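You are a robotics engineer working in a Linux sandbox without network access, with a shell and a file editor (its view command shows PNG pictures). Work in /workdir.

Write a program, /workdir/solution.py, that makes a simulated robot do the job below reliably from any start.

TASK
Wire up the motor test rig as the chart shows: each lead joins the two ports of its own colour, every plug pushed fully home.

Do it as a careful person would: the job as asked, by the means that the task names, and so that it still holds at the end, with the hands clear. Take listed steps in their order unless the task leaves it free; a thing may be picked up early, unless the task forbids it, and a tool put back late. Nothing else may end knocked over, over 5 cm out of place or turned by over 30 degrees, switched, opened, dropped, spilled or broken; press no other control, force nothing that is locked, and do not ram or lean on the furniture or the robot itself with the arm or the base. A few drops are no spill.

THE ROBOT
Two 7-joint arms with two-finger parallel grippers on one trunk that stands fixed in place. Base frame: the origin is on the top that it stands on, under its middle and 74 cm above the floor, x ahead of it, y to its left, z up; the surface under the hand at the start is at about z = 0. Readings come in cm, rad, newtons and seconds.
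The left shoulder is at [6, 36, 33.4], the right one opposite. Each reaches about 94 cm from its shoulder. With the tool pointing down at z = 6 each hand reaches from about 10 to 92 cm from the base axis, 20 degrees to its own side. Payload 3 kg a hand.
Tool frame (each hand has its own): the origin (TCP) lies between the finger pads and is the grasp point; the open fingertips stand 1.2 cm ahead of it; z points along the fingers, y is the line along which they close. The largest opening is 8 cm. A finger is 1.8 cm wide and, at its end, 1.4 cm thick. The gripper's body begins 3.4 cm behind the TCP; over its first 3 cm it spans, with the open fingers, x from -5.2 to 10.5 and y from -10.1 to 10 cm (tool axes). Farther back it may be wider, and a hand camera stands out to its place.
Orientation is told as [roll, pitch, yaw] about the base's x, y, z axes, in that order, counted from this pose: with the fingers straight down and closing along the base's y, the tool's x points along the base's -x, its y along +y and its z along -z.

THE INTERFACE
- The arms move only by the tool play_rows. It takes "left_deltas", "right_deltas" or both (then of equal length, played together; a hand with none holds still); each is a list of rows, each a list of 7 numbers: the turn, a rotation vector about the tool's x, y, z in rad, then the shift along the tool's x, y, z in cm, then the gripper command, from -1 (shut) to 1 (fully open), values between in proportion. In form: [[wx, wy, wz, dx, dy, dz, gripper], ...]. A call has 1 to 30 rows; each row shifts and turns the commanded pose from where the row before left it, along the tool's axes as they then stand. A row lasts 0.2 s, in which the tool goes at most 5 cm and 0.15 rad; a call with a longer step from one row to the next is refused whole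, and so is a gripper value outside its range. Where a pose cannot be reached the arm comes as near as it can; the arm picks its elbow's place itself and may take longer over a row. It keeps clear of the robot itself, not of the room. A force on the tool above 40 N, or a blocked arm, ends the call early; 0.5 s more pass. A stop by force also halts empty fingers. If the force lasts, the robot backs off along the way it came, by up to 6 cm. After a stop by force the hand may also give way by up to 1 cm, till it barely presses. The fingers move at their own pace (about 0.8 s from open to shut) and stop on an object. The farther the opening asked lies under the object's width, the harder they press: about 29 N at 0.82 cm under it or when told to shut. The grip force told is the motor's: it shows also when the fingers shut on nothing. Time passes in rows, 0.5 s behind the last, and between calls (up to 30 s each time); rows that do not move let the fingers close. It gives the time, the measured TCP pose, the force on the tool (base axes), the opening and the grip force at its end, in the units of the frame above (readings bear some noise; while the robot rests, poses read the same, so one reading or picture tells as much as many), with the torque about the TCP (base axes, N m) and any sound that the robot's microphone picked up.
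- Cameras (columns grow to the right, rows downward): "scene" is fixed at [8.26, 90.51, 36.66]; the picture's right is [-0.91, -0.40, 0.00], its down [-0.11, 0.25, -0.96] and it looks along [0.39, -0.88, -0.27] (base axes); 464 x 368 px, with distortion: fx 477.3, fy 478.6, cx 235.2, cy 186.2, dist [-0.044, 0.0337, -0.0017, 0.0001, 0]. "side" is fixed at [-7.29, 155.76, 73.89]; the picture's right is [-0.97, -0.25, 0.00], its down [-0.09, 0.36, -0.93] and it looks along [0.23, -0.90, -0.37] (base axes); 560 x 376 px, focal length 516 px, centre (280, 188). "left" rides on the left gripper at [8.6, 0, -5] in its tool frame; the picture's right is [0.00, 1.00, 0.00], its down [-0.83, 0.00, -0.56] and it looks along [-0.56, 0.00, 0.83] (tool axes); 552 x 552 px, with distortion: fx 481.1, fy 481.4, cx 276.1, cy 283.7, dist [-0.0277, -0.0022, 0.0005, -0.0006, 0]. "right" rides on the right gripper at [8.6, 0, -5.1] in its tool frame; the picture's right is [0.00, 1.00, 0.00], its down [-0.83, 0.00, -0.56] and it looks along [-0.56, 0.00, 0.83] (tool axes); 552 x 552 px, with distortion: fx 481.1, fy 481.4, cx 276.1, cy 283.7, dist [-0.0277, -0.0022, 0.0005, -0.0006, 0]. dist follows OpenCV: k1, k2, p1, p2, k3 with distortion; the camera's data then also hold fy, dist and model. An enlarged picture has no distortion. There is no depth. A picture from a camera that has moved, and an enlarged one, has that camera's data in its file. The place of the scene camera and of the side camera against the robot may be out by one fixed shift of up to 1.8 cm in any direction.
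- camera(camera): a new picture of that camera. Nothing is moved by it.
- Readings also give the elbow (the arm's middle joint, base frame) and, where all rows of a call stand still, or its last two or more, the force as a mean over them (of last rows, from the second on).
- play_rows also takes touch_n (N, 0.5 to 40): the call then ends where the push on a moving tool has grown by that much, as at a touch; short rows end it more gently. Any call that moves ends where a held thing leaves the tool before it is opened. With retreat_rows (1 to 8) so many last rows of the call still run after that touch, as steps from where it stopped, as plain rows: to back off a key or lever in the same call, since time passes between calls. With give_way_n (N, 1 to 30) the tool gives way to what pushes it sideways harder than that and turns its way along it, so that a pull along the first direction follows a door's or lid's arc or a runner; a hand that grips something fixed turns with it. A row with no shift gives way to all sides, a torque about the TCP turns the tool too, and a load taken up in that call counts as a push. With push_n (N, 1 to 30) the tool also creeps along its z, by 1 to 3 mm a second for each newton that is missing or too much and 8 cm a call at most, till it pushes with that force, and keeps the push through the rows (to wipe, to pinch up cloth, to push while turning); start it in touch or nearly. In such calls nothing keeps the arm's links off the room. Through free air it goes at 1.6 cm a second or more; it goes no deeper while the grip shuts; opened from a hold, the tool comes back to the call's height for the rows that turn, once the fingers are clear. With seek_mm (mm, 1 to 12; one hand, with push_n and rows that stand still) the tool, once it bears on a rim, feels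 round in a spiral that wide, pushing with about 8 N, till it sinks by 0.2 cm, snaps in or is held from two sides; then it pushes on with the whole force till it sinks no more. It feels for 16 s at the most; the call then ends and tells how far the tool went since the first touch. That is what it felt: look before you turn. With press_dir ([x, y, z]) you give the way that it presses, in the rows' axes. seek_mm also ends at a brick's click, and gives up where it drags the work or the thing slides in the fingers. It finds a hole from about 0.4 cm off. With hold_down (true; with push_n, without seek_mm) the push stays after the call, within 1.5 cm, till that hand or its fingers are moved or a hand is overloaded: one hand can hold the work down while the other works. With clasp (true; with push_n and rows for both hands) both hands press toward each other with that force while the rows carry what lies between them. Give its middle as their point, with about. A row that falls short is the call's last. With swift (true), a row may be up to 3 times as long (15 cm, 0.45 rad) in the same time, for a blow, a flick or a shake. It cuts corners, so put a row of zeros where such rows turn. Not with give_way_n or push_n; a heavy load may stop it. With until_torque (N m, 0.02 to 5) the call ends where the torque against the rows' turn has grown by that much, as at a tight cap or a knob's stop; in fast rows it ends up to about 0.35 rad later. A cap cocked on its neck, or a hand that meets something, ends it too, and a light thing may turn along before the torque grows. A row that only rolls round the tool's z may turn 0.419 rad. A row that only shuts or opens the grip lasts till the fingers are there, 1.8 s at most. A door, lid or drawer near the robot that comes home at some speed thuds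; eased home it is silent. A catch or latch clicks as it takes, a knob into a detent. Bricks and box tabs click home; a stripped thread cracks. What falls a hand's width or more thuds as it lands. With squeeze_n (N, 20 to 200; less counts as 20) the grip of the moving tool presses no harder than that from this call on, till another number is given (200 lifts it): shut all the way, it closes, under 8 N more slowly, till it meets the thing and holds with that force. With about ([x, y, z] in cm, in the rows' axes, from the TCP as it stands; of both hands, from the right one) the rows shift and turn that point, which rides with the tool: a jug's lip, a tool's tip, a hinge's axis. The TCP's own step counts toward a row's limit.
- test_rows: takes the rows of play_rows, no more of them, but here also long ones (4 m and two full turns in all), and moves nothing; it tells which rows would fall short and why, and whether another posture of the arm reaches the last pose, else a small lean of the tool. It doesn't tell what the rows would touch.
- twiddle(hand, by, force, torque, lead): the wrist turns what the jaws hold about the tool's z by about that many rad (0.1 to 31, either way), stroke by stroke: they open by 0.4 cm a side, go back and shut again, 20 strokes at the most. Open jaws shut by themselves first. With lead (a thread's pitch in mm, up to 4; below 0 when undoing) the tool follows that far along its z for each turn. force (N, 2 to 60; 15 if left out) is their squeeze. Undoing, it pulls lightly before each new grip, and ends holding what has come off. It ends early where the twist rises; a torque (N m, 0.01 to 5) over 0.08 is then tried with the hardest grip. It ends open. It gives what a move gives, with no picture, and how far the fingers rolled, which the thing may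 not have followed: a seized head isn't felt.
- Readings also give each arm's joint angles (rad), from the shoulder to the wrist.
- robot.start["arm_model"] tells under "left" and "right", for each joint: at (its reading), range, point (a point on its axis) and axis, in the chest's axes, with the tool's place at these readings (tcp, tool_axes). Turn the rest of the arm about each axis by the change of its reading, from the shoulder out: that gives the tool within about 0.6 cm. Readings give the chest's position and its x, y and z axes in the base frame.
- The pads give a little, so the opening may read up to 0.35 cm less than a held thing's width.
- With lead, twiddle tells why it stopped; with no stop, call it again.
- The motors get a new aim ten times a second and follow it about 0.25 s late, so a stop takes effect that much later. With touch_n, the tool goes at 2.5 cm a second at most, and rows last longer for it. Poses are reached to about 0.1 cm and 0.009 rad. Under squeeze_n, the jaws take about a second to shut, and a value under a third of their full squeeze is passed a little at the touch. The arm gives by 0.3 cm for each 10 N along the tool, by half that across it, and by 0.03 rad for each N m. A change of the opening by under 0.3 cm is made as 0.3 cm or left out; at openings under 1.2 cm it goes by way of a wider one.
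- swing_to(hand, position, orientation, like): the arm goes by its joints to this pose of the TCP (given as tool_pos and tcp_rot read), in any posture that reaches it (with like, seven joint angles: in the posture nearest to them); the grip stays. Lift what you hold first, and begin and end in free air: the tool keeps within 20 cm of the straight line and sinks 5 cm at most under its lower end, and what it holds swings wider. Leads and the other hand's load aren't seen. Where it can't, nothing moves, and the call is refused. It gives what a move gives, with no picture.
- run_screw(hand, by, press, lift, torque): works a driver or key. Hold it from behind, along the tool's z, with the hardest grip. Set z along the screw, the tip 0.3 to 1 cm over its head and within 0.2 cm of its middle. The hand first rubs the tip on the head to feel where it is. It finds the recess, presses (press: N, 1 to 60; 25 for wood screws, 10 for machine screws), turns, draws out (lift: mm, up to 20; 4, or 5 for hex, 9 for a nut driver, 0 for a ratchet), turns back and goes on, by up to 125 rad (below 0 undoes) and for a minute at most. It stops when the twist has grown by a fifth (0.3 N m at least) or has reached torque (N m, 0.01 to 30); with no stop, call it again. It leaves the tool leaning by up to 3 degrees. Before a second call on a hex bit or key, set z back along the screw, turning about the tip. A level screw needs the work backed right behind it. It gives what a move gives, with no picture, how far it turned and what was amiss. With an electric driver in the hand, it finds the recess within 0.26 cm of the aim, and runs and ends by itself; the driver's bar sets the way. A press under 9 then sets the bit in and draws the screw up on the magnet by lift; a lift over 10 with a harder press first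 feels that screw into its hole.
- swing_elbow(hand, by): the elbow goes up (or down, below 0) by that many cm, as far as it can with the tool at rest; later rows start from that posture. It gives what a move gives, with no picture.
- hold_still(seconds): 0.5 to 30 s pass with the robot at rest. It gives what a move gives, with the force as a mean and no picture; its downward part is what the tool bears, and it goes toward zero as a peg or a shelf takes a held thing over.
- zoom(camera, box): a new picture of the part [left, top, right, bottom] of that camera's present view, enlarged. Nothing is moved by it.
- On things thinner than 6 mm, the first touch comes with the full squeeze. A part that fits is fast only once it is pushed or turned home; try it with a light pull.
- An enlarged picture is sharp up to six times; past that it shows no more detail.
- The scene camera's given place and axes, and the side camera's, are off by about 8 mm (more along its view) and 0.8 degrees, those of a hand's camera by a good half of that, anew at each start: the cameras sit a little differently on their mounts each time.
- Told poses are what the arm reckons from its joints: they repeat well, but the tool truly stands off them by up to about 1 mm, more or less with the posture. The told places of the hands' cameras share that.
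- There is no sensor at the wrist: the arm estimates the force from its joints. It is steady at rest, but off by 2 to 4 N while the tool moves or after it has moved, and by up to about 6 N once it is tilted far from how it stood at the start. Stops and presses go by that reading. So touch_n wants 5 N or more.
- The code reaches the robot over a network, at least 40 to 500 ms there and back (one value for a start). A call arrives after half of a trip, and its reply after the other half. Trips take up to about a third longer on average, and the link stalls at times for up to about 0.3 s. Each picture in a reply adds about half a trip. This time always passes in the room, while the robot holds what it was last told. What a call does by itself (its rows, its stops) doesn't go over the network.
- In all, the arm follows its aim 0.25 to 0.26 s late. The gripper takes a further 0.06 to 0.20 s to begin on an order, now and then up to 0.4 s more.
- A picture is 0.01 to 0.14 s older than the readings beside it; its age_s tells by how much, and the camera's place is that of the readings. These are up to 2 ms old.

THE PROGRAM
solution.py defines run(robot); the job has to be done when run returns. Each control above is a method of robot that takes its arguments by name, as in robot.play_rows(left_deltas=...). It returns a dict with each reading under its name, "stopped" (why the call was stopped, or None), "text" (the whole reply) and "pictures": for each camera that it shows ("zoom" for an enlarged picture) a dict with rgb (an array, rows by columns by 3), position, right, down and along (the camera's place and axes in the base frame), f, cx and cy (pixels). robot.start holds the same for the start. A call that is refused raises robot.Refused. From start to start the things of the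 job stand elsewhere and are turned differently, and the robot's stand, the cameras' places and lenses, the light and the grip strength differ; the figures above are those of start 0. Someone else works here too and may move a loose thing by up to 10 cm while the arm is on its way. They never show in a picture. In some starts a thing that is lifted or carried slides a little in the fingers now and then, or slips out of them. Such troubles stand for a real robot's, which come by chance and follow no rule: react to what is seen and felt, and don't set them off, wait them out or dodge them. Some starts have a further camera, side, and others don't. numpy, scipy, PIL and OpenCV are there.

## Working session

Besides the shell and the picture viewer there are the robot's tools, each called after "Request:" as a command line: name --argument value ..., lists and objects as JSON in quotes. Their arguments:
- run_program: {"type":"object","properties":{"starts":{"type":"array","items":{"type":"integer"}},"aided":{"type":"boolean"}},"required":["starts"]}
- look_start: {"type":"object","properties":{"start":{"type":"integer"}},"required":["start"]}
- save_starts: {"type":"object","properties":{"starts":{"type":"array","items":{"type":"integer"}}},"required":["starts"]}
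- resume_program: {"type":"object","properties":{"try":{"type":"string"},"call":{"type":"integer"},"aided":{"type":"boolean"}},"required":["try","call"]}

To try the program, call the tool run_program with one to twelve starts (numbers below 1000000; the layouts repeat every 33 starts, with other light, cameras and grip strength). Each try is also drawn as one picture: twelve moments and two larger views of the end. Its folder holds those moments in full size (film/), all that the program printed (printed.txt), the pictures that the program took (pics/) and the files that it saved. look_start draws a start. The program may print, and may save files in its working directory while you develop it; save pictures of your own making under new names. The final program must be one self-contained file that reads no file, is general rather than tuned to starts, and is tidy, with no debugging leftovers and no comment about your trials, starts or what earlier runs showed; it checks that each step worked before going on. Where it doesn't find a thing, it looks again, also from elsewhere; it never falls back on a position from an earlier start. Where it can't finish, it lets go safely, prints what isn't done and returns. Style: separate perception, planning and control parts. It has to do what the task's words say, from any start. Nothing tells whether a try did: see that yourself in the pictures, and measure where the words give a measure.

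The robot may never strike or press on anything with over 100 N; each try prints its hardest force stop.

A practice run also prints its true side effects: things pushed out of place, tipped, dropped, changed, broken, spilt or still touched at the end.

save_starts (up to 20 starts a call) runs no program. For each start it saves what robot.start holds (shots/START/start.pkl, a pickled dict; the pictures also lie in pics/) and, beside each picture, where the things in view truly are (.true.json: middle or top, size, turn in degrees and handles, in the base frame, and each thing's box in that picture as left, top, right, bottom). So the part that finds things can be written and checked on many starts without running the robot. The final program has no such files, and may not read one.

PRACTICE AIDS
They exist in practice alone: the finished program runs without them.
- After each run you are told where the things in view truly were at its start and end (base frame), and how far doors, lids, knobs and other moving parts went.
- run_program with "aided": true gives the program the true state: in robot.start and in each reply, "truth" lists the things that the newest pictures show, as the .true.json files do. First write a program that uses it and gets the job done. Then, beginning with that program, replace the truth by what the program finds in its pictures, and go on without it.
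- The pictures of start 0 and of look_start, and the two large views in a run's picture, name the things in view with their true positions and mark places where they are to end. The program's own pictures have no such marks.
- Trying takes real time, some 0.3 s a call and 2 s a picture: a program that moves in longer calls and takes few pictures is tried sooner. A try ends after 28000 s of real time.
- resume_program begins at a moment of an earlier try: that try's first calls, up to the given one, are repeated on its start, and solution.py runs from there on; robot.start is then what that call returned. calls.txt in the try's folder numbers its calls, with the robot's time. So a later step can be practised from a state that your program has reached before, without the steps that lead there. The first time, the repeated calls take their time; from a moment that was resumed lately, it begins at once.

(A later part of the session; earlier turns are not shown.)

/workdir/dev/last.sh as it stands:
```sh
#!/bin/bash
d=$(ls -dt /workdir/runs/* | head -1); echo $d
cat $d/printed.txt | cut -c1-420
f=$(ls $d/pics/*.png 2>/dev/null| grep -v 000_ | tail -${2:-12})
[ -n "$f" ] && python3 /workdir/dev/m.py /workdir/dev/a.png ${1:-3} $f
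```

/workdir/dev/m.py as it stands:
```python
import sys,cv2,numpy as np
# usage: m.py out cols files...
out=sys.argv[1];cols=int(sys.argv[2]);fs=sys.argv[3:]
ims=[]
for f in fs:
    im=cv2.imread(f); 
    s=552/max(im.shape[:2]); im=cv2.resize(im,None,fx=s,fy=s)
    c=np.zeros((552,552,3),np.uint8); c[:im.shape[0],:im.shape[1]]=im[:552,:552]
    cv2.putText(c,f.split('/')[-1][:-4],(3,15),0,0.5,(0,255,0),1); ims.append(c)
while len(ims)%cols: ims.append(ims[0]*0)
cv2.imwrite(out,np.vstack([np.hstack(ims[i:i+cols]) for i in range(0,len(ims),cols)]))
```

Request:
run_program --starts '[0,1,2,3,4,5,6,7,8,9,10]' --aided true

```text
start 0: the program crashed; ended at 38 s after 39 calls; force stops 0; side effects: none; picture: runs/022_start0/film.png
truly, at the start (base frame, cm): red lead middle [49.9, 33.1, 0.3]; red plug middle [45.2, 26.7, 0.6], turned 162.0 degrees; red plug middle [49.3, 25.2, 0.6], turned 162.0 degrees; black lead middle [37.0, 29.1, 0.3]; black plug middle [32.7, 22.3, 0.6], turned 165.0 degrees; black plug middle [37.0, 21.1, 0.6], turned 166.0 degrees; blue lead middle [42.1, -22.8, 0.3]; yellow lead middle [35.1, -25.2, 0.3]; yellow plug middle [30.8, -18.5, 0.6], turned -162.0 degrees; yellow plug middle [35.0, -17.2, 0.6], turned -162.0 degrees; orange lead middle [27.0, -19.9, 0.3]; orange plug middle [20.6, -15.2, 0.6], turned -140.0 degrees; orange plug middle [24.0, -12.4, 0.6], turned -140.0 degrees; white lead middle [23.7, 34.5, 0.3]; white plug middle [21.5, 27.1, 0.6], turned -129.0 degrees; white plug middle [25.9, 27.1, 0.6], turned -163.0 degrees
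truly, at the end (base frame, cm): red lead middle [49.9, 33.1, 0.3]; red plug middle [45.2, 26.7, 0.6], turned 162.0 degrees; red plug middle [49.3, 25.2, 0.6], turned 162.0 degrees; black lead middle [37.0, 29.1, 0.3]; black plug middle [32.7, 22.3, 0.6], turned 165.0 degrees; black plug middle [37.0, 21.1, 0.6], turned 166.0 degrees; blue lead middle [42.1, -22.8, 0.3]; blue plug middle [39.4, -15.3, 0.6], turned -174.0 degrees; yellow lead middle [35.1, -25.2, 0.3]; yellow plug middle [30.8, -18.5, 0.6], turned -162.0 degrees; yellow plug middle [35.0, -17.2, 0.6], turned -162.0 degrees; orange lead middle [27.0, -19.9, 0.3]; orange plug middle [20.6, -15.2, 0.6], turned -140.0 degrees; orange plug middle [24.0, -12.4, 0.6], turned -140.0 degrees; white lead middle [23.7, 34.5, 0.3]; white plug middle [21.5, 27.1, 0.6], turned -129.0 degrees
^^^
        orientation=Rotation.from_matrix(pose[:3, :3] @ TOOL_DOWN).as_euler("xyz").tolist())
        ^^^^^^^^^^^^^^^^^^^^^^^^^^^^^^^^^^^^^^^^^^^^^^^^^^^^^^^^^^^^^^^^^^^^^^^^^^^^^^^^^^^^
    return self._answer()
           ~~~~~~~~~~~~^^
Refused: it found no way there; nothing moved

During handling of the above exception, another exception occurred:

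Traceback (most recent call last):
  File "solution.py", line 466, in swing
    self.reading = self.robot.swing_to(
                   ~~~~~~~~~~~~~~~~~~~^
Refused: it found no way there; nothing moved

During handling of the above exception, another exception occurred:

Traceback (most recent call last):
  File "solution.py", line 513, in run
    if go(h,viewing_pose((34,4,2.6),27,s*yaw*DEG,pitch*DEG)): look(h,'cal')
       ~~^^^^^^^^^^^^^^^^^^^^^^^^^^^^^^^^^^^^^^^^^^^^^^^^^^^
  File "solution.py", line 498, in go
    for j in way: H.swing(h,R.arms[h],j)
                  ~~~~~~~^^^^^^^^^^^^^^^
  File "solution.py", line 473, in swing
    self.swing(hand, arm, joints, halvings - 1)
    ~~~~~~~~~~^^^^^^^^^^^^^^^^^^^^^^^^^^^^^^^^^
  File "solution.py", line 473, in swing
    self.swing(hand, arm, joints, halvings - 1)
    ~~~~~~~~~~^^^^^^^^^^^^^^^^^^^^^^^^^^^^^^^^^
  File "solution.py", line 472, in swing
    self.swing(hand, arm, (self.joints(hand) + joints) / 2, halvings - 1)
    ~~~~~~~~~~^^^^^^^^^^^^^^^^^^^^^^^^^^^^^^^^^^^^^^^^^^^^^^^^^^^^^^^^^^^
  File "solution.py", line 471, in swing
    raise Trouble(f"the {hand} arm would not swing ({refusal})")
<run_path>.Trouble: the right arm would not swing (it found no way there; nothing moved)

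start 1: the program crashed; ended at 40 s after 39 calls; force stops 0; side effects: none; picture: runs/022_start1/film.png
truly, at the start (base frame, cm): red lead middle [42.9, 31.4, 0.3]; red plug middle [40.0, 24.0, 0.6], turned 177.0 degrees; red plug middle [44.4, 23.6, 0.6], turned 177.0 degrees; black lead middle [33.9, 35.1, 0.3]; black plug middle [31.3, 27.6, 0.6], turned 178.0 degrees; black plug middle [35.7, 27.4, 0.6], turned 179.0 degrees; blue lead middle [46.0, -26.4, 0.3]; blue plug middle [40.6, -20.5, 0.6], turned -151.0 degrees; blue plug middle [44.6, -18.6, 0.6], turned -152.0 degrees; yellow lead middle [34.2, -24.7, 0.3]; yellow plug middle [31.9, -17.0, 0.6], turned -178.0 degrees; yellow plug middle [36.3, -17.0, 0.6], turned -178.0 degrees; orange lead middle [13.0, -16.0, 0.3]; orange plug middle [14.7, -8.3, 0.6], turned 153.0 degrees; orange plug middle [18.6, -10.4, 0.6], turned 153.0 degrees; white lead middle [10.3, 18.0, 0.3]
truly, at the end (base frame, cm): red lead middle [42.9, 31.4, 0.3]; red plug middle [40.0, 24.0, 0.6], turned 177.0 degrees; red plug middle [44.4, 23.6, 0.6], turned 177.0 degrees; black lead middle [33.9, 35.1, 0.3]; black plug middle [31.3, 27.6, 0.6], turned 178.0 degrees; black plug middle [35.7, 27.4, 0.6], turned 179.0 degrees; blue lead middle [46.0, -26.4, 0.3]; blue plug middle [44.6, -18.6, 0.6], turned -152.0 degrees; yellow lead middle [34.2, -24.7, 0.3]; yellow plug middle [31.9, -17.0, 0.6], turned -178.0 degrees; yellow plug middle [36.3, -17.0, 0.6], turned -178.0 degrees; orange lead middle [13.0, -16.0, 0.3]; orange plug middle [14.7, -8.3, 0.6], turned 153.0 degrees; orange plug middle [18.6, -10.4, 0.6], turned 153.0 degrees; white lead middle [10.3, 18.0, 0.3]; white plug middle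 [10.5, 10.3, 0.6], turned -111.0 degrees
, :3] @ TOOL_DOWN).as_euler("xyz").tolist())
        ^^^^^^^^^^^^^^^^^^^^^^^^^^^^^^^^^^^^^^^^^^^^^^^^^^^^^^^^^^^^^^^^^^^^^^^^^^^^^^^^^^^^
    return self._answer()
           ~~~~~~~~~~~~^^
Refused: it found no way there; nothing moved

During handling of the above exception, another exception occurred:

Traceback (most recent call last):
  File "solution.py", line 466, in swing
    self.reading = self.robot.swing_to(
                   ~~~~~~~~~~~~~~~~~~~^
Refused: it found no way there; nothing moved

During handling of the above exception, another exception occurred:

Traceback (most recent call last):
  File "solution.py", line 513, in run
    if go(h,viewing_pose((34,4,2.6),27,s*yaw*DEG,pitch*DEG)): look(h,'cal')
       ~~^^^^^^^^^^^^^^^^^^^^^^^^^^^^^^^^^^^^^^^^^^^^^^^^^^^
  File "solution.py", line 498, in go
    for j in way: H.swing(h,R.arms[h],j)
                  ~~~~~~~^^^^^^^^^^^^^^^
  File "solution.py", line 473, in swing
    self.swing(hand, arm, joints, halvings - 1)
    ~~~~~~~~~~^^^^^^^^^^^^^^^^^^^^^^^^^^^^^^^^^
  File "solution.py", line 472, in swing
    self.swing(hand, arm, (self.joints(hand) + joints) / 2, halvings - 1)
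    ~~~~~~~~~~^^^^^^^^^^^^^^^^^^^^^^^^^^^^^^^^^^^^^^^^^^^^^^^^^^^^^^^^^^^
  File "solution.py", line 472, in swing
    self.swing(hand, arm, (self.joints(hand) + joints) / 2, halvings - 1)
    ~~~~~~~~~~^^^^^^^^^^^^^^^^^^^^^^^^^^^^^^^^^^^^^^^^^^^^^^^^^^^^^^^^^^^
  File "solution.py", line 471, in swing
    raise Trouble(f"the {hand} arm would not swing ({refusal})")
<run_path>.Trouble: the right arm would not swing (it found no way there; nothing moved)

start 2: the program crashed; ended at 46 s after 39 calls; force stops 0; side effects: none; picture: runs/022_start2/film.png
truly, at the start (base frame, cm): red lead middle [49.3, 29.7, 0.3]; red plug middle [44.3, 23.5, 0.6], turned 159.0 degrees; red plug middle [48.4, 21.8, 0.6], turned 159.0 degrees; black lead middle [32.0, 28.4, 0.3]; black plug middle [32.6, 20.4, 0.6], turned -158.0 degrees; black plug middle [36.7, 21.9, 0.6], turned -158.0 degrees; blue lead middle [40.9, -22.2, 0.3]; blue plug middle [43.7, -14.7, 0.6], turned 177.0 degrees; yellow lead middle [31.9, -27.1, 0.3]; yellow plug middle [32.7, -19.2, 0.6], turned 160.0 degrees; yellow plug middle [36.8, -20.8, 0.6], turned 160.0 degrees; orange lead middle [8.2, -18.5, 0.3]; orange plug middle [11.0, -11.1, 0.6], turned 145.0 degrees; orange plug middle [14.5, -13.7, 0.6], turned 145.0 degrees; white lead middle [24.3, 33.9, 0.3]; white plug middle [20.3, 27.3, 0.6], turned -144.0 degrees
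truly, at the end (base frame, cm): red lead middle [49.3, 29.7, 0.3]; red plug middle [44.3, 23.5, 0.6], turned 159.0 degrees; red plug middle [48.4, 21.8, 0.6], turned 159.0 degrees; black lead middle [32.0, 28.4, 0.3]; black plug middle [32.6, 20.4, 0.6], turned -158.0 degrees; black plug middle [36.7, 21.9, 0.6], turned -158.0 degrees; blue lead middle [40.9, -22.2, 0.3]; blue plug middle [39.3, -14.4, 0.6], turned 178.0 degrees; blue plug middle [43.7, -14.7, 0.6], turned 177.0 degrees; yellow lead middle [31.9, -27.1, 0.3]; yellow plug middle [32.7, -19.2, 0.6], turned 160.0 degrees; yellow plug middle [36.8, -20.8, 0.6], turned 160.0 degrees; orange lead middle [8.2, -18.5, 0.3]; orange plug middle [11.0, -11.1, 0.6], turned 145.0 degrees; orange plug middle [14.5, -13.7, 0.6], turned 145.0 degrees; white lead middle [24.3, 33.9, 0.3]
^^^
        orientation=Rotation.from_matrix(pose[:3, :3] @ TOOL_DOWN).as_euler("xyz").tolist())
        ^^^^^^^^^^^^^^^^^^^^^^^^^^^^^^^^^^^^^^^^^^^^^^^^^^^^^^^^^^^^^^^^^^^^^^^^^^^^^^^^^^^^
    return self._answer()
           ~~~~~~~~~~~~^^
Refused: it found no way there; nothing moved

During handling of the above exception, another exception occurred:

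Traceback (most recent call last):
  File "solution.py", line 466, in swing
    self.reading = self.robot.swing_to(
                   ~~~~~~~~~~~~~~~~~~~^
Refused: it found no way there; nothing moved

During handling of the above exception, another exception occurred:

Traceback (most recent call last):
  File "solution.py", line 513, in run
    if go(h,viewing_pose((34,4,2.6),27,s*yaw*DEG,pitch*DEG)): look(h,'cal')
       ~~^^^^^^^^^^^^^^^^^^^^^^^^^^^^^^^^^^^^^^^^^^^^^^^^^^^
  File "solution.py", line 498, in go
    for j in way: H.swing(h,R.arms[h],j)
                  ~~~~~~~^^^^^^^^^^^^^^^
  File "solution.py", line 473, in swing
    self.swing(hand, arm, joints, halvings - 1)
    ~~~~~~~~~~^^^^^^^^^^^^^^^^^^^^^^^^^^^^^^^^^
  File "solution.py", line 473, in swing
    self.swing(hand, arm, joints, halvings - 1)
    ~~~~~~~~~~^^^^^^^^^^^^^^^^^^^^^^^^^^^^^^^^^
  File "solution.py", line 472, in swing
    self.swing(hand, arm, (self.joints(hand) + joints) / 2, halvings - 1)
    ~~~~~~~~~~^^^^^^^^^^^^^^^^^^^^^^^^^^^^^^^^^^^^^^^^^^^^^^^^^^^^^^^^^^^
  File "solution.py", line 471, in swing
    raise Trouble(f"the {hand} arm would not swing ({refusal})")
<run_path>.Trouble: the right arm would not swing (it found no way there; nothing moved)

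start 3: the program crashed; ended at 49 s after 39 calls; force stops 0; side effects: none; picture: runs/022_start3/film.png
truly, at the start (base frame, cm): red lead middle [41.1, 31.3, 0.3]; red plug middle [39.1, 23.6, 0.6], turned -176.0 degrees; red plug middle [43.5, 23.8, 0.6], turned -176.0 degrees; black lead middle [33.2, 30.3, 0.3]; black plug middle [31.4, 22.5, 0.6], turned -175.0 degrees; black plug middle [35.8, 22.8, 0.6], turned -174.0 degrees; blue lead middle [41.5, -28.4, 0.3]; blue plug middle [39.9, -20.6, 0.6], turned 178.0 degrees; blue plug middle [44.3, -20.9, 0.6], turned 177.0 degrees; yellow lead middle [33.5, -26.2, 0.3]; yellow plug middle [31.2, -18.6, 0.6], turned -177.0 degrees; yellow plug middle [35.6, -18.5, 0.6], turned -177.0 degrees; orange lead middle [20.8, -21.4, 0.3]; orange plug middle [21.1, -13.4, 0.6], turned 163.0 degrees; orange plug middle [25.3, -14.8, 0.6], turned 163.0 degrees; white lead middle [25.7, 34.6, 0.3]
truly, at the end (base frame, cm): red lead middle [41.1, 31.3, 0.3]; red plug middle [39.1, 23.6, 0.6], turned -176.0 degrees; red plug middle [43.5, 23.8, 0.6], turned -176.0 degrees; black lead middle [33.2, 30.3, 0.3]; black plug middle [31.4, 22.5, 0.6], turned -175.0 degrees; black plug middle [35.8, 22.8, 0.6], turned -174.0 degrees; blue lead middle [41.5, -28.4, 0.3]; blue plug middle [39.9, -20.6, 0.6], turned 178.0 degrees; blue plug middle [44.3, -20.9, 0.6], turned 177.0 degrees; yellow lead middle [33.5, -26.2, 0.3]; yellow plug middle [31.2, -18.6, 0.6], turned -177.0 degrees; yellow plug middle [35.6, -18.5, 0.6], turned -177.0 degrees; orange lead middle [20.8, -21.4, 0.3]; orange plug middle [21.1, -13.4, 0.6], turned 163.0 degrees; orange plug middle [25.3, -14.8, 0.6], turned 163.0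 degrees; white lead middle [25.7, 34.6, 0.3]
^^^
        orientation=Rotation.from_matrix(pose[:3, :3] @ TOOL_DOWN).as_euler("xyz").tolist())
        ^^^^^^^^^^^^^^^^^^^^^^^^^^^^^^^^^^^^^^^^^^^^^^^^^^^^^^^^^^^^^^^^^^^^^^^^^^^^^^^^^^^^
    return self._answer()
           ~~~~~~~~~~~~^^
Refused: it found no way there; nothing moved

During handling of the above exception, another exception occurred:

Traceback (most recent call last):
  File "solution.py", line 466, in swing
    self.reading = self.robot.swing_to(
                   ~~~~~~~~~~~~~~~~~~~^
Refused: it found no way there; nothing moved

During handling of the above exception, another exception occurred:

Traceback (most recent call last):
  File "solution.py", line 513, in run
    if go(h,viewing_pose((34,4,2.6),27,s*yaw*DEG,pitch*DEG)): look(h,'cal')
       ~~^^^^^^^^^^^^^^^^^^^^^^^^^^^^^^^^^^^^^^^^^^^^^^^^^^^
  File "solution.py", line 498, in go
    for j in way: H.swing(h,R.arms[h],j)
                  ~~~~~~~^^^^^^^^^^^^^^^
  File "solution.py", line 473, in swing
    self.swing(hand, arm, joints, halvings - 1)
    ~~~~~~~~~~^^^^^^^^^^^^^^^^^^^^^^^^^^^^^^^^^
  File "solution.py", line 473, in swing
    self.swing(hand, arm, joints, halvings - 1)
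    ~~~~~~~~~~^^^^^^^^^^^^^^^^^^^^^^^^^^^^^^^^^
  File "solution.py", line 472, in swing
    self.swing(hand, arm, (self.joints(hand) + joints) / 2, halvings - 1)
    ~~~~~~~~~~^^^^^^^^^^^^^^^^^^^^^^^^^^^^^^^^^^^^^^^^^^^^^^^^^^^^^^^^^^^
  File "solution.py", line 471, in swing
    raise Trouble(f"the {hand} arm would not swing ({refusal})")
<run_path>.Trouble: the right arm would not swing (it found no way there; nothing moved)

start 4: the program crashed; ended at 44 s after 39 calls; force stops 0; side effects: none; picture: runs/022_start4/film.png
truly, at the start (base frame, cm): red lead middle [39.4, 29.4, 0.3]; red plug middle [40.5, 21.6, 0.6], turned -153.0 degrees; red plug middle [44.6, 23.4, 0.6], turned -153.0 degrees; black lead middle [31.4, 32.9, 0.3]; black plug middle [29.5, 25.1, 0.6], turned -176.0 degrees; black plug middle [33.9, 25.3, 0.6], turned -175.0 degrees; blue lead middle [55.3, -20.6, 0.3]; blue plug middle [50.1, -14.4, 0.6], turned -154.0 degrees; blue plug middle [54.1, -12.6, 0.6], turned -154.0 degrees; yellow lead middle [39.1, -27.3, 0.3]; yellow plug middle [33.7, -21.5, 0.6], turned -152.0 degrees; yellow plug middle [37.6, -19.5, 0.6], turned -152.0 degrees; orange lead middle [22.4, -19.0, 0.3]; orange plug middle [18.3, -12.2, 0.6], turned -163.0 degrees; orange plug middle [22.6, -11.1, 0.6], turned -163.0 degrees; white lead middle [18.7, 20.8, 0.3]
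truly, at the end (base frame, cm): red lead middle [39.4, 29.4, 0.3]; red plug middle [40.5, 21.6, 0.6], turned -153.0 degrees; red plug middle [44.6, 23.4, 0.6], turned -153.0 degrees; black lead middle [31.4, 32.9, 0.3]; black plug middle [29.5, 25.1, 0.6], turned -176.0 degrees; black plug middle [33.9, 25.3, 0.6], turned -175.0 degrees; blue lead middle [55.3, -20.6, 0.3]; blue plug middle [50.1, -14.4, 0.6], turned -154.0 degrees; blue plug middle [54.1, -12.6, 0.6], turned -154.0 degrees; yellow lead middle [39.1, -27.3, 0.3]; yellow plug middle [33.7, -21.5, 0.6], turned -152.0 degrees; yellow plug middle [37.6, -19.5, 0.6], turned -152.0 degrees; orange lead middle [22.4, -19.0, 0.3]; orange plug middle [18.3, -12.2, 0.6], turned -163.0 degrees; orange plug middle [22.6, -11.1, 0.6], turned -163.0 degrees; white lead middle [18.7, 20.8, 0.3]
^^^
        orientation=Rotation.from_matrix(pose[:3, :3] @ TOOL_DOWN).as_euler("xyz").tolist())
        ^^^^^^^^^^^^^^^^^^^^^^^^^^^^^^^^^^^^^^^^^^^^^^^^^^^^^^^^^^^^^^^^^^^^^^^^^^^^^^^^^^^^
    return self._answer()
           ~~~~~~~~~~~~^^
Refused: it found no way there; nothing moved

During handling of the above exception, another exception occurred:

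Traceback (most recent call last):
  File "solution.py", line 466, in swing
    self.reading = self.robot.swing_to(
                   ~~~~~~~~~~~~~~~~~~~^
Refused: it found no way there; nothing moved

During handling of the above exception, another exception occurred:

Traceback (most recent call last):
  File "solution.py", line 513, in run
    if go(h,viewing_pose((34,4,2.6),27,s*yaw*DEG,pitch*DEG)): look(h,'cal')
       ~~^^^^^^^^^^^^^^^^^^^^^^^^^^^^^^^^^^^^^^^^^^^^^^^^^^^
  File "solution.py", line 498, in go
    for j in way: H.swing(h,R.arms[h],j)
                  ~~~~~~~^^^^^^^^^^^^^^^
  File "solution.py", line 473, in swing
    self.swing(hand, arm, joints, halvings - 1)
    ~~~~~~~~~~^^^^^^^^^^^^^^^^^^^^^^^^^^^^^^^^^
  File "solution.py", line 473, in swing
    self.swing(hand, arm, joints, halvings - 1)
    ~~~~~~~~~~^^^^^^^^^^^^^^^^^^^^^^^^^^^^^^^^^
  File "solution.py", line 472, in swing
    self.swing(hand, arm, (self.joints(hand) + joints) / 2, halvings - 1)
    ~~~~~~~~~~^^^^^^^^^^^^^^^^^^^^^^^^^^^^^^^^^^^^^^^^^^^^^^^^^^^^^^^^^^^
  File "solution.py", line 471, in swing
    raise Trouble(f"the {hand} arm would not swing ({refusal})")
<run_path>.Trouble: the right arm would not swing (it found no way there; nothing moved)

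start 5: the program crashed; ended at 45 s after 39 calls; force stops 0; side effects: none; picture: runs/022_start5/film.png
truly, at the start (base frame, cm): red lead middle [40.8, 29.5, 0.3]; red plug middle [40.0, 21.6, 0.6], turned -167.0 degrees; red plug middle [44.4, 22.4, 0.6], turned -167.0 degrees; black lead middle [33.8, 30.1, 0.3]; black plug middle [31.2, 22.5, 0.6], turned 179.0 degrees; black plug middle [35.6, 22.3, 0.6], turned 180.0 degrees; blue lead middle [43.0, -29.9, 0.3]; blue plug middle [39.7, -22.6, 0.6], turned -169.0 degrees; blue plug middle [44.0, -22.0, 0.6], turned -170.0 degrees; yellow lead middle [22.6, -19.9, 0.3]; yellow plug middle [18.4, -12.9, 0.6], turned -174.0 degrees; yellow plug middle [22.8, -12.9, 0.6], turned -177.0 degrees; orange lead middle [20.5, -32.0, 0.3]; orange plug middle [20.1, -24.1, 0.6], turned 170.0 degrees; orange plug middle [24.4, -25.1, 0.6], turned -178.0 degrees; white lead middle [24.6, 18.2, 0.3]
truly, at the end (base frame, cm): red lead middle [40.8, 29.5, 0.3]; red plug middle [40.0, 21.6, 0.6], turned -167.0 degrees; red plug middle [44.4, 22.4, 0.6], turned -167.0 degrees; black lead middle [33.8, 30.1, 0.3]; black plug middle [31.2, 22.5, 0.6], turned 179.0 degrees; black plug middle [35.6, 22.3, 0.6], turned 180.0 degrees; blue lead middle [43.0, -29.9, 0.3]; blue plug middle [39.7, -22.6, 0.6], turned -169.0 degrees; blue plug middle [44.0, -22.0, 0.6], turned -170.0 degrees; yellow lead middle [22.6, -19.9, 0.3]; yellow plug middle [18.4, -12.9, 0.6], turned -174.0 degrees; yellow plug middle [22.8, -12.9, 0.6], turned -177.0 degrees; orange lead middle [20.5, -32.0, 0.3]; orange plug middle [20.1, -24.1, 0.6], turned 170.0 degrees; orange plug middle [24.4, -25.1, 0.6], turned -178.0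 degrees; white lead middle [24.6, 18.2, 0.3]
, :3] @ TOOL_DOWN).as_euler("xyz").tolist())
        ^^^^^^^^^^^^^^^^^^^^^^^^^^^^^^^^^^^^^^^^^^^^^^^^^^^^^^^^^^^^^^^^^^^^^^^^^^^^^^^^^^^^
    return self._answer()
           ~~~~~~~~~~~~^^
Refused: it found no way there; nothing moved

During handling of the above exception, another exception occurred:

Traceback (most recent call last):
  File "solution.py", line 466, in swing
    self.reading = self.robot.swing_to(
                   ~~~~~~~~~~~~~~~~~~~^
Refused: it found no way there; nothing moved

During handling of the above exception, another exception occurred:

Traceback (most recent call last):
  File "solution.py", line 513, in run
    if go(h,viewing_pose((34,4,2.6),27,s*yaw*DEG,pitch*DEG)): look(h,'cal')
       ~~^^^^^^^^^^^^^^^^^^^^^^^^^^^^^^^^^^^^^^^^^^^^^^^^^^^
  File "solution.py", line 498, in go
    for j in way: H.swing(h,R.arms[h],j)
                  ~~~~~~~^^^^^^^^^^^^^^^
  File "solution.py", line 473, in swing
    self.swing(hand, arm, joints, halvings - 1)
    ~~~~~~~~~~^^^^^^^^^^^^^^^^^^^^^^^^^^^^^^^^^
  File "solution.py", line 472, in swing
    self.swing(hand, arm, (self.joints(hand) + joints) / 2, halvings - 1)
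    ~~~~~~~~~~^^^^^^^^^^^^^^^^^^^^^^^^^^^^^^^^^^^^^^^^^^^^^^^^^^^^^^^^^^^
  File "solution.py", line 472, in swing
    self.swing(hand, arm, (self.joints(hand) + joints) / 2, halvings - 1)
    ~~~~~~~~~~^^^^^^^^^^^^^^^^^^^^^^^^^^^^^^^^^^^^^^^^^^^^^^^^^^^^^^^^^^^
  File "solution.py", line 471, in swing
    raise Trouble(f"the {hand} arm would not swing ({refusal})")
<run_path>.Trouble: the right arm would not swing (it found no way there; nothing moved)

start 6: the program crashed; ended at 41 s after 39 calls; force stops 0; side effects: none; picture: runs/022_start6/film.png
truly, at the start (base frame, cm): red lead middle [39.9, 30.4, 0.3]; red plug middle [34.0, 25.1, 0.6], turned 150.0 degrees; red plug middle [37.8, 22.8, 0.6], turned 150.0 degrees; black lead middle [21.2, 28.3, 0.3]; black plug middle [21.3, 20.3, 0.6], turned -162.0 degrees; black plug middle [25.5, 21.5, 0.6], turned -161.0 degrees; blue lead middle [31.5, -24.9, 0.3]; blue plug middle [28.8, -17.3, 0.6], turned -174.0 degrees; blue plug middle [33.2, -17.1, 0.6], turned -175.0 degrees; yellow lead middle [23.3, -22.3, 0.3]; yellow plug middle [19.9, -15.1, 0.6], turned -169.0 degrees; yellow plug middle [24.3, -14.4, 0.6], turned -169.0 degrees; orange lead middle [6.9, -20.8, 0.3]; orange plug middle [2.9, -13.9, 0.6], turned -164.0 degrees; orange plug middle [7.2, -12.8, 0.6], turned -164.0 degrees; white lead middle [4.4, 17.3, 0.3]
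truly, at the end (base frame, cm): red lead middle [39.9, 30.4, 0.3]; red plug middle [34.0, 25.1, 0.6], turned 150.0 degrees; red plug middle [37.8, 22.8, 0.6], turned 150.0 degrees; black lead middle [21.2, 28.3, 0.3]; black plug middle [21.3, 20.3, 0.6], turned -162.0 degrees; black plug middle [25.5, 21.5, 0.6], turned -161.0 degrees; blue lead middle [31.5, -24.9, 0.3]; blue plug middle [28.8, -17.3, 0.6], turned -174.0 degrees; blue plug middle [33.2, -17.1, 0.6], turned -175.0 degrees; yellow lead middle [23.3, -22.3, 0.3]; yellow plug middle [19.9, -15.1, 0.6], turned -169.0 degrees; yellow plug middle [24.3, -14.4, 0.6], turned -169.0 degrees; orange lead middle [6.9, -20.8, 0.3]; orange plug middle [2.9, -13.9, 0.6], turned -164.0 degrees; orange plug middle [7.2, -12.8, 0.6], turned -164.0 degrees; white lead middle [4.4, 17.3, 0.3]
, :3] @ TOOL_DOWN).as_euler("xyz").tolist())
        ^^^^^^^^^^^^^^^^^^^^^^^^^^^^^^^^^^^^^^^^^^^^^^^^^^^^^^^^^^^^^^^^^^^^^^^^^^^^^^^^^^^^
    return self._answer()
           ~~~~~~~~~~~~^^
Refused: it found no way there; nothing moved

During handling of the above exception, another exception occurred:

Traceback (most recent call last):
  File "solution.py", line 466, in swing
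    self.reading = self.robot.swing_to(
                   ~~~~~~~~~~~~~~~~~~~^
Refused: it found no way there; nothing moved

During handling of the above exception, another exception occurred:

Traceback (most recent call last):
  File "solution.py", line 513, in run
    if go(h,viewing_pose((34,4,2.6),27,s*yaw*DEG,pitch*DEG)): look(h,'cal')
       ~~^^^^^^^^^^^^^^^^^^^^^^^^^^^^^^^^^^^^^^^^^^^^^^^^^^^
  File "solution.py", line 498, in go
    for j in way: H.swing(h,R.arms[h],j)
                  ~~~~~~~^^^^^^^^^^^^^^^
  File "solution.py", line 473, in swing
    self.swing(hand, arm, joints, halvings - 1)
    ~~~~~~~~~~^^^^^^^^^^^^^^^^^^^^^^^^^^^^^^^^^
  File "solution.py", line 472, in swing
    self.swing(hand, arm, (self.joints(hand) + joints) / 2, halvings - 1)
    ~~~~~~~~~~^^^^^^^^^^^^^^^^^^^^^^^^^^^^^^^^^^^^^^^^^^^^^^^^^^^^^^^^^^^
  File "solution.py", line 472, in swing
    self.swing(hand, arm, (self.joints(hand) + joints) / 2, halvings - 1)
    ~~~~~~~~~~^^^^^^^^^^^^^^^^^^^^^^^^^^^^^^^^^^^^^^^^^^^^^^^^^^^^^^^^^^^
  File "solution.py", line 471, in swing
    raise Trouble(f"the {hand} arm would not swing ({refusal})")
<run_path>.Trouble: the right arm would not swing (it found no way there; nothing moved)

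start 7: the program crashed; ended at 49 s after 39 calls; force stops 0; side effects: none; picture: runs/022_start7/film.png
truly, at the start (base frame, cm): red lead middle [50.6, 29.6, 0.3]; red plug middle [47.3, 22.4, 0.6], turned 174.0 degrees; red plug middle [51.7, 21.8, 0.6], turned 174.0 degrees; black lead middle [37.5, 31.8, 0.3]; black plug middle [34.3, 24.5, 0.6], turned 173.0 degrees; black plug middle [38.6, 23.9, 0.6], turned 174.0 degrees; blue lead middle [45.0, -23.1, 0.3]; blue plug middle [40.0, -16.8, 0.6], turned -155.0 degrees; blue plug middle [44.1, -15.1, 0.6], turned -156.0 degrees; yellow lead middle [33.3, -23.1, 0.3]; yellow plug middle [30.1, -15.8, 0.6], turned -170.0 degrees; yellow plug middle [34.4, -15.2, 0.6], turned -170.0 degrees; orange lead middle [18.4, -15.7, 0.3]; orange plug middle [19.2, -7.8, 0.6], turned 160.0 degrees; orange plug middle [23.3, -9.4, 0.6], turned 160.0 degrees; white lead middle [19.6, 20.2, 0.3]
truly, at the end (base frame, cm): red lead middle [50.6, 29.6, 0.3]; red plug middle [47.3, 22.4, 0.6], turned 174.0 degrees; red plug middle [51.7, 21.8, 0.6], turned 174.0 degrees; black lead middle [37.5, 31.8, 0.3]; black plug middle [34.3, 24.5, 0.6], turned 173.0 degrees; black plug middle [38.6, 23.9, 0.6], turned 174.0 degrees; blue lead middle [45.0, -23.1, 0.3]; blue plug middle [40.0, -16.8, 0.6], turned -155.0 degrees; blue plug middle [44.1, -15.1, 0.6], turned -156.0 degrees; yellow lead middle [33.3, -23.1, 0.3]; yellow plug middle [30.1, -15.8, 0.6], turned -170.0 degrees; yellow plug middle [34.4, -15.2, 0.6], turned -170.0 degrees; orange lead middle [18.4, -15.7, 0.3]; orange plug middle [19.2, -7.8, 0.6], turned 160.0 degrees; orange plug middle [23.3, -9.4, 0.6], turned 160.0 degrees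; white lead middle [19.6, 20.2, 0.3]
, :3] @ TOOL_DOWN).as_euler("xyz").tolist())
        ^^^^^^^^^^^^^^^^^^^^^^^^^^^^^^^^^^^^^^^^^^^^^^^^^^^^^^^^^^^^^^^^^^^^^^^^^^^^^^^^^^^^
    return self._answer()
           ~~~~~~~~~~~~^^
Refused: it found no way there; nothing moved

During handling of the above exception, another exception occurred:

Traceback (most recent call last):
  File "solution.py", line 466, in swing
    self.reading = self.robot.swing_to(
                   ~~~~~~~~~~~~~~~~~~~^
Refused: it found no way there; nothing moved

During handling of the above exception, another exception occurred:

Traceback (most recent call last):
  File "solution.py", line 513, in run
    if go(h,viewing_pose((34,4,2.6),27,s*yaw*DEG,pitch*DEG)): look(h,'cal')
       ~~^^^^^^^^^^^^^^^^^^^^^^^^^^^^^^^^^^^^^^^^^^^^^^^^^^^
  File "solution.py", line 498, in go
    for j in way: H.swing(h,R.arms[h],j)
                  ~~~~~~~^^^^^^^^^^^^^^^
  File "solution.py", line 473, in swing
    self.swing(hand, arm, joints, halvings - 1)
    ~~~~~~~~~~^^^^^^^^^^^^^^^^^^^^^^^^^^^^^^^^^
  File "solution.py", line 472, in swing
    self.swing(hand, arm, (self.joints(hand) + joints) / 2, halvings - 1)
    ~~~~~~~~~~^^^^^^^^^^^^^^^^^^^^^^^^^^^^^^^^^^^^^^^^^^^^^^^^^^^^^^^^^^^
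  File "solution.py", line 472, in swing
    self.swing(hand, arm, (self.joints(hand) + joints) / 2, halvings - 1)
    ~~~~~~~~~~^^^^^^^^^^^^^^^^^^^^^^^^^^^^^^^^^^^^^^^^^^^^^^^^^^^^^^^^^^^
  File "solution.py", line 471, in swing
    raise Trouble(f"the {hand} arm would not swing ({refusal})")
<run_path>.Trouble: the right arm would not swing (it found no way there; nothing moved)

start 8: the program crashed; ended at 39 s after 39 calls; force stops 0; side effects: none; picture: runs/022_start8/film.png
truly, at the start (base frame, cm): red lead middle [44.4, 34.8, 0.3]; red plug middle [40.0, 28.2, 0.6], turned 165.0 degrees; red plug middle [44.2, 26.8, 0.6], turned 165.0 degrees; black lead middle [32.8, 34.2, 0.3]; black plug middle [31.6, 26.3, 0.6], turned -171.0 degrees; black plug middle [36.0, 26.9, 0.6], turned -170.0 degrees; blue lead middle [50.8, -24.5, 0.3]; blue plug middle [48.4, -16.9, 0.6], turned -145.0 degrees; yellow lead middle [35.7, -29.1, 0.3]; yellow plug middle [31.1, -22.6, 0.6], turned -159.0 degrees; yellow plug middle [35.3, -21.1, 0.6], turned -159.0 degrees; orange lead middle [23.7, -19.5, 0.3]; orange plug middle [17.4, -14.5, 0.6], turned -142.0 degrees; orange plug middle [21.0, -12.0, 0.6], turned -143.0 degrees; white lead middle [25.6, 26.9, 0.3]; white plug middle [19.2, 22.5, 0.6], turned -169.0 degrees
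truly, at the end (base frame, cm): red lead middle [44.4, 34.8, 0.3]; red plug middle [40.0, 28.2, 0.6], turned 165.0 degrees; red plug middle [44.2, 26.8, 0.6], turned 165.0 degrees; black lead middle [32.8, 34.2, 0.3]; black plug middle [31.6, 26.3, 0.6], turned -171.0 degrees; black plug middle [36.0, 26.9, 0.6], turned -170.0 degrees; blue lead middle [50.8, -24.5, 0.3]; blue plug middle [48.4, -16.9, 0.6], turned -145.0 degrees; yellow lead middle [35.7, -29.1, 0.3]; yellow plug middle [31.1, -22.6, 0.6], turned -159.0 degrees; yellow plug middle [35.3, -21.1, 0.6], turned -159.0 degrees; orange lead middle [23.7, -19.5, 0.3]; orange plug middle [17.4, -14.5, 0.6], turned -142.0 degrees; orange plug middle [21.0, -12.0, 0.6], turned -143.0 degrees; white lead middle [25.6, 26.9, 0.3]; white plug middle [19.2, 22.5, 0.6], turned -169.0 degrees
^^^
        orientation=Rotation.from_matrix(pose[:3, :3] @ TOOL_DOWN).as_euler("xyz").tolist())
        ^^^^^^^^^^^^^^^^^^^^^^^^^^^^^^^^^^^^^^^^^^^^^^^^^^^^^^^^^^^^^^^^^^^^^^^^^^^^^^^^^^^^
    return self._answer()
           ~~~~~~~~~~~~^^
Refused: it found no way there; nothing moved

During handling of the above exception, another exception occurred:

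Traceback (most recent call last):
  File "solution.py", line 466, in swing
    self.reading = self.robot.swing_to(
                   ~~~~~~~~~~~~~~~~~~~^
Refused: it found no way there; nothing moved

During handling of the above exception, another exception occurred:

Traceback (most recent call last):
  File "solution.py", line 513, in run
    if go(h,viewing_pose((34,4,2.6),27,s*yaw*DEG,pitch*DEG)): look(h,'cal')
       ~~^^^^^^^^^^^^^^^^^^^^^^^^^^^^^^^^^^^^^^^^^^^^^^^^^^^
  File "solution.py", line 498, in go
    for j in way: H.swing(h,R.arms[h],j)
                  ~~~~~~~^^^^^^^^^^^^^^^
  File "solution.py", line 473, in swing
    self.swing(hand, arm, joints, halvings - 1)
    ~~~~~~~~~~^^^^^^^^^^^^^^^^^^^^^^^^^^^^^^^^^
  File "solution.py", line 473, in swing
    self.swing(hand, arm, joints, halvings - 1)
    ~~~~~~~~~~^^^^^^^^^^^^^^^^^^^^^^^^^^^^^^^^^
  File "solution.py", line 472, in swing
    self.swing(hand, arm, (self.joints(hand) + joints) / 2, halvings - 1)
    ~~~~~~~~~~^^^^^^^^^^^^^^^^^^^^^^^^^^^^^^^^^^^^^^^^^^^^^^^^^^^^^^^^^^^
  File "solution.py", line 471, in swing
    raise Trouble(f"the {hand} arm would not swing ({refusal})")
<run_path>.Trouble: the right arm would not swing (it found no way there; nothing moved)

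start 9: the program crashed; ended at 38 s after 39 calls; force stops 0; side effects: none; picture: runs/022_start9/film.png
truly, at the start (base frame, cm): red lead middle [45.2, 30.4, 0.3]; red plug middle [40.6, 24.0, 0.6], turned 163.0 degrees; red plug middle [44.7, 22.5, 0.6], turned 163.0 degrees; black lead middle [33.8, 32.9, 0.3]; black plug middle [30.5, 25.6, 0.6], turned 173.0 degrees; black plug middle [34.8, 25.0, 0.6], turned 174.0 degrees; blue lead middle [41.8, -29.0, 0.3]; blue plug middle [42.9, -21.6, 0.6], turned 156.0 degrees; blue plug middle [45.2, -21.8, 0.6], turned 171.0 degrees; yellow lead middle [34.9, -26.1, 0.3]; yellow plug middle [32.1, -18.3, 0.6], turned -170.0 degrees; yellow plug middle [36.6, -18.6, 0.6], turned -174.0 degrees; orange lead middle [20.7, -20.9, 0.3]; orange plug middle [16.7, -13.9, 0.6], turned -164.0 degrees; orange plug middle [21.0, -12.9, 0.6], turned -165.0 degrees; white lead middle [18.2, 20.9, 0.3]
truly, at the end (base frame, cm): red lead middle [45.2, 30.4, 0.3]; red plug middle [40.6, 24.0, 0.6], turned 163.0 degrees; red plug middle [44.7, 22.5, 0.6], turned 163.0 degrees; black lead middle [33.8, 32.9, 0.3]; black plug middle [30.5, 25.6, 0.6], turned 173.0 degrees; black plug middle [34.8, 25.0, 0.6], turned 174.0 degrees; blue lead middle [41.8, -29.0, 0.3]; yellow lead middle [34.9, -26.1, 0.3]; yellow plug middle [36.6, -18.6, 0.6], turned -174.0 degrees; orange lead middle [20.7, -20.9, 0.3]; orange plug middle [16.7, -13.9, 0.6], turned -164.0 degrees; orange plug middle [21.0, -12.9, 0.6], turned -165.0 degrees; white lead middle [18.2, 20.9, 0.3]; white plug middle [20.2, 13.3, 0.6], turned -127.0 degrees; white plug middle [23.9, 15.6, 0.6], turned 27.0 degrees; wiring chart middle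 [58.9, 2.6, 13.3], turned -89.0 degrees
, :3] @ TOOL_DOWN).as_euler("xyz").tolist())
        ^^^^^^^^^^^^^^^^^^^^^^^^^^^^^^^^^^^^^^^^^^^^^^^^^^^^^^^^^^^^^^^^^^^^^^^^^^^^^^^^^^^^
    return self._answer()
           ~~~~~~~~~~~~^^
Refused: it found no way there; nothing moved

During handling of the above exception, another exception occurred:

Traceback (most recent call last):
  File "solution.py", line 466, in swing
    self.reading = self.robot.swing_to(
                   ~~~~~~~~~~~~~~~~~~~^
Refused: it found no way there; nothing moved

During handling of the above exception, another exception occurred:

Traceback (most recent call last):
  File "solution.py", line 513, in run
    if go(h,viewing_pose((34,4,2.6),27,s*yaw*DEG,pitch*DEG)): look(h,'cal')
       ~~^^^^^^^^^^^^^^^^^^^^^^^^^^^^^^^^^^^^^^^^^^^^^^^^^^^
  File "solution.py", line 498, in go
    for j in way: H.swing(h,R.arms[h],j)
                  ~~~~~~~^^^^^^^^^^^^^^^
  File "solution.py", line 473, in swing
    self.swing(hand, arm, joints, halvings - 1)
    ~~~~~~~~~~^^^^^^^^^^^^^^^^^^^^^^^^^^^^^^^^^
  File "solution.py", line 472, in swing
    self.swing(hand, arm, (self.joints(hand) + joints) / 2, halvings - 1)
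    ~~~~~~~~~~^^^^^^^^^^^^^^^^^^^^^^^^^^^^^^^^^^^^^^^^^^^^^^^^^^^^^^^^^^^
  File "solution.py", line 472, in swing
    self.swing(hand, arm, (self.joints(hand) + joints) / 2, halvings - 1)
    ~~~~~~~~~~^^^^^^^^^^^^^^^^^^^^^^^^^^^^^^^^^^^^^^^^^^^^^^^^^^^^^^^^^^^
  File "solution.py", line 471, in swing
    raise Trouble(f"the {hand} arm would not swing ({refusal})")
<run_path>.Trouble: the right arm would not swing (it found no way there; nothing moved)

start 10: the program crashed; ended at 39 s after 39 calls; force stops 0; side effects: none; picture: runs/022_start10/film.png
truly, at the start (base frame, cm): red lead middle [38.2, 34.6, 0.3]; red plug middle [40.5, 27.0, 0.6], turned -144.0 degrees; red plug middle [44.2, 29.4, 0.6], turned -145.0 degrees; black lead middle [19.1, 22.2, 0.3]; black plug middle [19.7, 14.2, 0.6], turned -158.0 degrees; black plug middle [23.8, 15.7, 0.6], turned -158.0 degrees; blue lead middle [42.5, -26.6, 0.3]; blue plug middle [45.1, -19.0, 0.6], turned 179.0 degrees; yellow lead middle [34.0, -24.4, 0.3]; yellow plug middle [30.5, -17.3, 0.6], turned -168.0 degrees; yellow plug middle [34.8, -16.5, 0.6], turned -168.0 degrees; orange lead middle [13.9, -19.7, 0.3]; orange plug middle [14.5, -11.8, 0.6], turned 162.0 degrees; orange plug middle [18.6, -13.3, 0.6], turned 162.0 degrees; white lead middle [35.2, 27.8, 0.3]; white plug middle [34.7, 20.1, 0.6], turned -151.0 degrees
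truly, at the end (base frame, cm): red lead middle [38.2, 34.6, 0.3]; red plug middle [40.5, 27.0, 0.6], turned -144.0 degrees; red plug middle [44.2, 29.4, 0.6], turned -145.0 degrees; black lead middle [19.1, 22.2, 0.3]; black plug middle [19.7, 14.2, 0.6], turned -158.0 degrees; black plug middle [23.8, 15.7, 0.6], turned -158.0 degrees; blue lead middle [42.5, -26.6, 0.3]; blue plug middle [45.1, -19.0, 0.6], turned 179.0 degrees; yellow lead middle [34.0, -24.4, 0.3]; yellow plug middle [30.5, -17.3, 0.6], turned -168.0 degrees; yellow plug middle [34.8, -16.5, 0.6], turned -168.0 degrees; orange lead middle [13.9, -19.7, 0.3]; orange plug middle [14.5, -11.8, 0.6], turned 162.0 degrees; orange plug middle [18.6, -13.3, 0.6], turned 162.0 degrees; white lead middle [35.2, 27.8, 0.3]; white plug middle [34.7, 20.1, 0.6], turned -151.0 degrees
^^^
        orientation=Rotation.from_matrix(pose[:3, :3] @ TOOL_DOWN).as_euler("xyz").tolist())
        ^^^^^^^^^^^^^^^^^^^^^^^^^^^^^^^^^^^^^^^^^^^^^^^^^^^^^^^^^^^^^^^^^^^^^^^^^^^^^^^^^^^^
    return self._answer()
           ~~~~~~~~~~~~^^
Refused: it found no way there; nothing moved

During handling of the above exception, another exception occurred:

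Traceback (most recent call last):
  File "solution.py", line 466, in swing
    self.reading = self.robot.swing_to(
                   ~~~~~~~~~~~~~~~~~~~^
Refused: it found no way there; nothing moved

During handling of the above exception, another exception occurred:

Traceback (most recent call last):
  File "solution.py", line 513, in run
    if go(h,viewing_pose((34,4,2.6),27,s*yaw*DEG,pitch*DEG)): look(h,'cal')
       ~~^^^^^^^^^^^^^^^^^^^^^^^^^^^^^^^^^^^^^^^^^^^^^^^^^^^
  File "solution.py", line 498, in go
    for j in way: H.swing(h,R.arms[h],j)
                  ~~~~~~~^^^^^^^^^^^^^^^
  File "solution.py", line 473, in swing
    self.swing(hand, arm, joints, halvings - 1)
    ~~~~~~~~~~^^^^^^^^^^^^^^^^^^^^^^^^^^^^^^^^^
  File "solution.py", line 473, in swing
    self.swing(hand, arm, joints, halvings - 1)
    ~~~~~~~~~~^^^^^^^^^^^^^^^^^^^^^^^^^^^^^^^^^
  File "solution.py", line 472, in swing
    self.swing(hand, arm, (self.joints(hand) + joints) / 2, halvings - 1)
    ~~~~~~~~~~^^^^^^^^^^^^^^^^^^^^^^^^^^^^^^^^^^^^^^^^^^^^^^^^^^^^^^^^^^^
  File "solution.py", line 471, in swing
    raise Trouble(f"the {hand} arm would not swing ({refusal})")
<run_path>.Trouble: the right arm would not swing (it found no way there; nothing moved)
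```

```bash
cd /workdir; dev/last.sh 5 20
```

```text
/workdir/runs/022_start6
left 1 3.8 0.122 [-0.05 -0.02 -0.03]
left 1 6.2 0.009 [-0.03  0.04 -0.02]
left 1 8.0 0.004 [ 0.   -0.01 -0.01]
right 1 9.7 0.045 [-0.03  0.01  0.  ]
right 1 12.0 0.004 [-0.01 -0.01 -0.04]
right 1 13.9 0.004 [ 0.01 -0.05 -0.03]
left 1 15.9 0.096 [ 0.   -0.05 -0.04]
left 1 18.1 0.036 [-0.05 -0.02  0.03]
left 1 20.2 0.006 [ 0.03  0.05 -0.01]
left 1 22.5 0.008 [-0.04  0.01 -0.01]
left 1 24.6 0.019 [-0.03 -0.05 -0.03]
left 1 26.3 0.026 [-0.03  0.01 -0.01]
left 1 28.9 0.005 [-0.01  0.03 -0.02]
right 1 31.0 0.019 [-0.05  0.03 -0.03]
right 1 33.1 0.116 [-0.01 -0.02 -0.01]
right 1 35.3 0.085 [-0.03  0.01 -0.  ]
right 1 37.6 0.076 [-0.04 -0.    0.03]
Traceback (most recent call last):
  File "solution.py", line 466, in swing
    self.reading = self.robot.swing_to(
                   ~~~~~~~~~~~~~~~~~~~^
Refused: it found no way there; nothing moved

During handling of the above exception, another exception occurred:

Traceback (most recent call last):
  File "solution.py", line 466, in swing
    self.reading = self.robot.swing_to(
                   ~~~~~~~~~~~~~~~~~~~^
Refused: it found no way there; nothing moved

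During handling of the above exception, another exception occurred:

Traceback (most recent call last):
  File "solution.py", line 466, in swing
    self.reading = self.robot.swing_to(
                   ~~~~~~~~~~~~~~~~~~~^
Refused: it found no way there; nothing moved

During handling of the above exception, another exception occurred:

Traceback (most recent call last):
  File "solution.py", line 466, in swing
    self.reading = self.robot.swing_to(
                   ~~~~~~~~~~~~~~~~~~~^
Refused: it found no way there; nothing moved

During handling of the above exception, another exception occurred:

Traceback (most recent call last):
  File "solution.py", line 513, in run
    if go(h,viewing_pose((34,4,2.6),27,s*yaw*DEG,pitch*DEG)): look(h,'cal')
       ~~^^^^^^^^^^^^^^^^^^^^^^^^^^^^^^^^^^^^^^^^^^^^^^^^^^^
  File "solution.py", line 498, in go
    for j in way: H.swing(h,R.arms[h],j)
                  ~~~~~~~^^^^^^^^^^^^^^^
  File "solution.py", line 473, in swing
    self.swing(hand, arm, joints, halvings - 1)
    ~~~~~~~~~~^^^^^^^^^^^^^^^^^^^^^^^^^^^^^^^^^
  File "solution.py", line 472, in swing
    self.swing(hand, arm, (self.joints(hand) + joints) / 2, halvings - 1)
    ~~~~~~~~~~^^^^^^^^^^^^^^^^^^^^^^^^^^^^^^^^^^^^^^^^^^^^^^^^^^^^^^^^^^^
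  File "solution.py", line 472, in swing
    self.swing(hand, arm, (self.joints(hand) + joints) / 2, halvings - 1)
    ~~~~~~~~~~^^^^^^^^^^^^^^^^^^^^^^^^^^^^^^^^^^^^^^^^^^^^^^^^^^^^^^^^^^^
  File "solution.py", line 471, in swing
    raise Trouble(f"the {hand} arm would not swing ({refusal})")
<run_path>.Trouble: the right arm would not swing (it found no way there; nothing moved)
```

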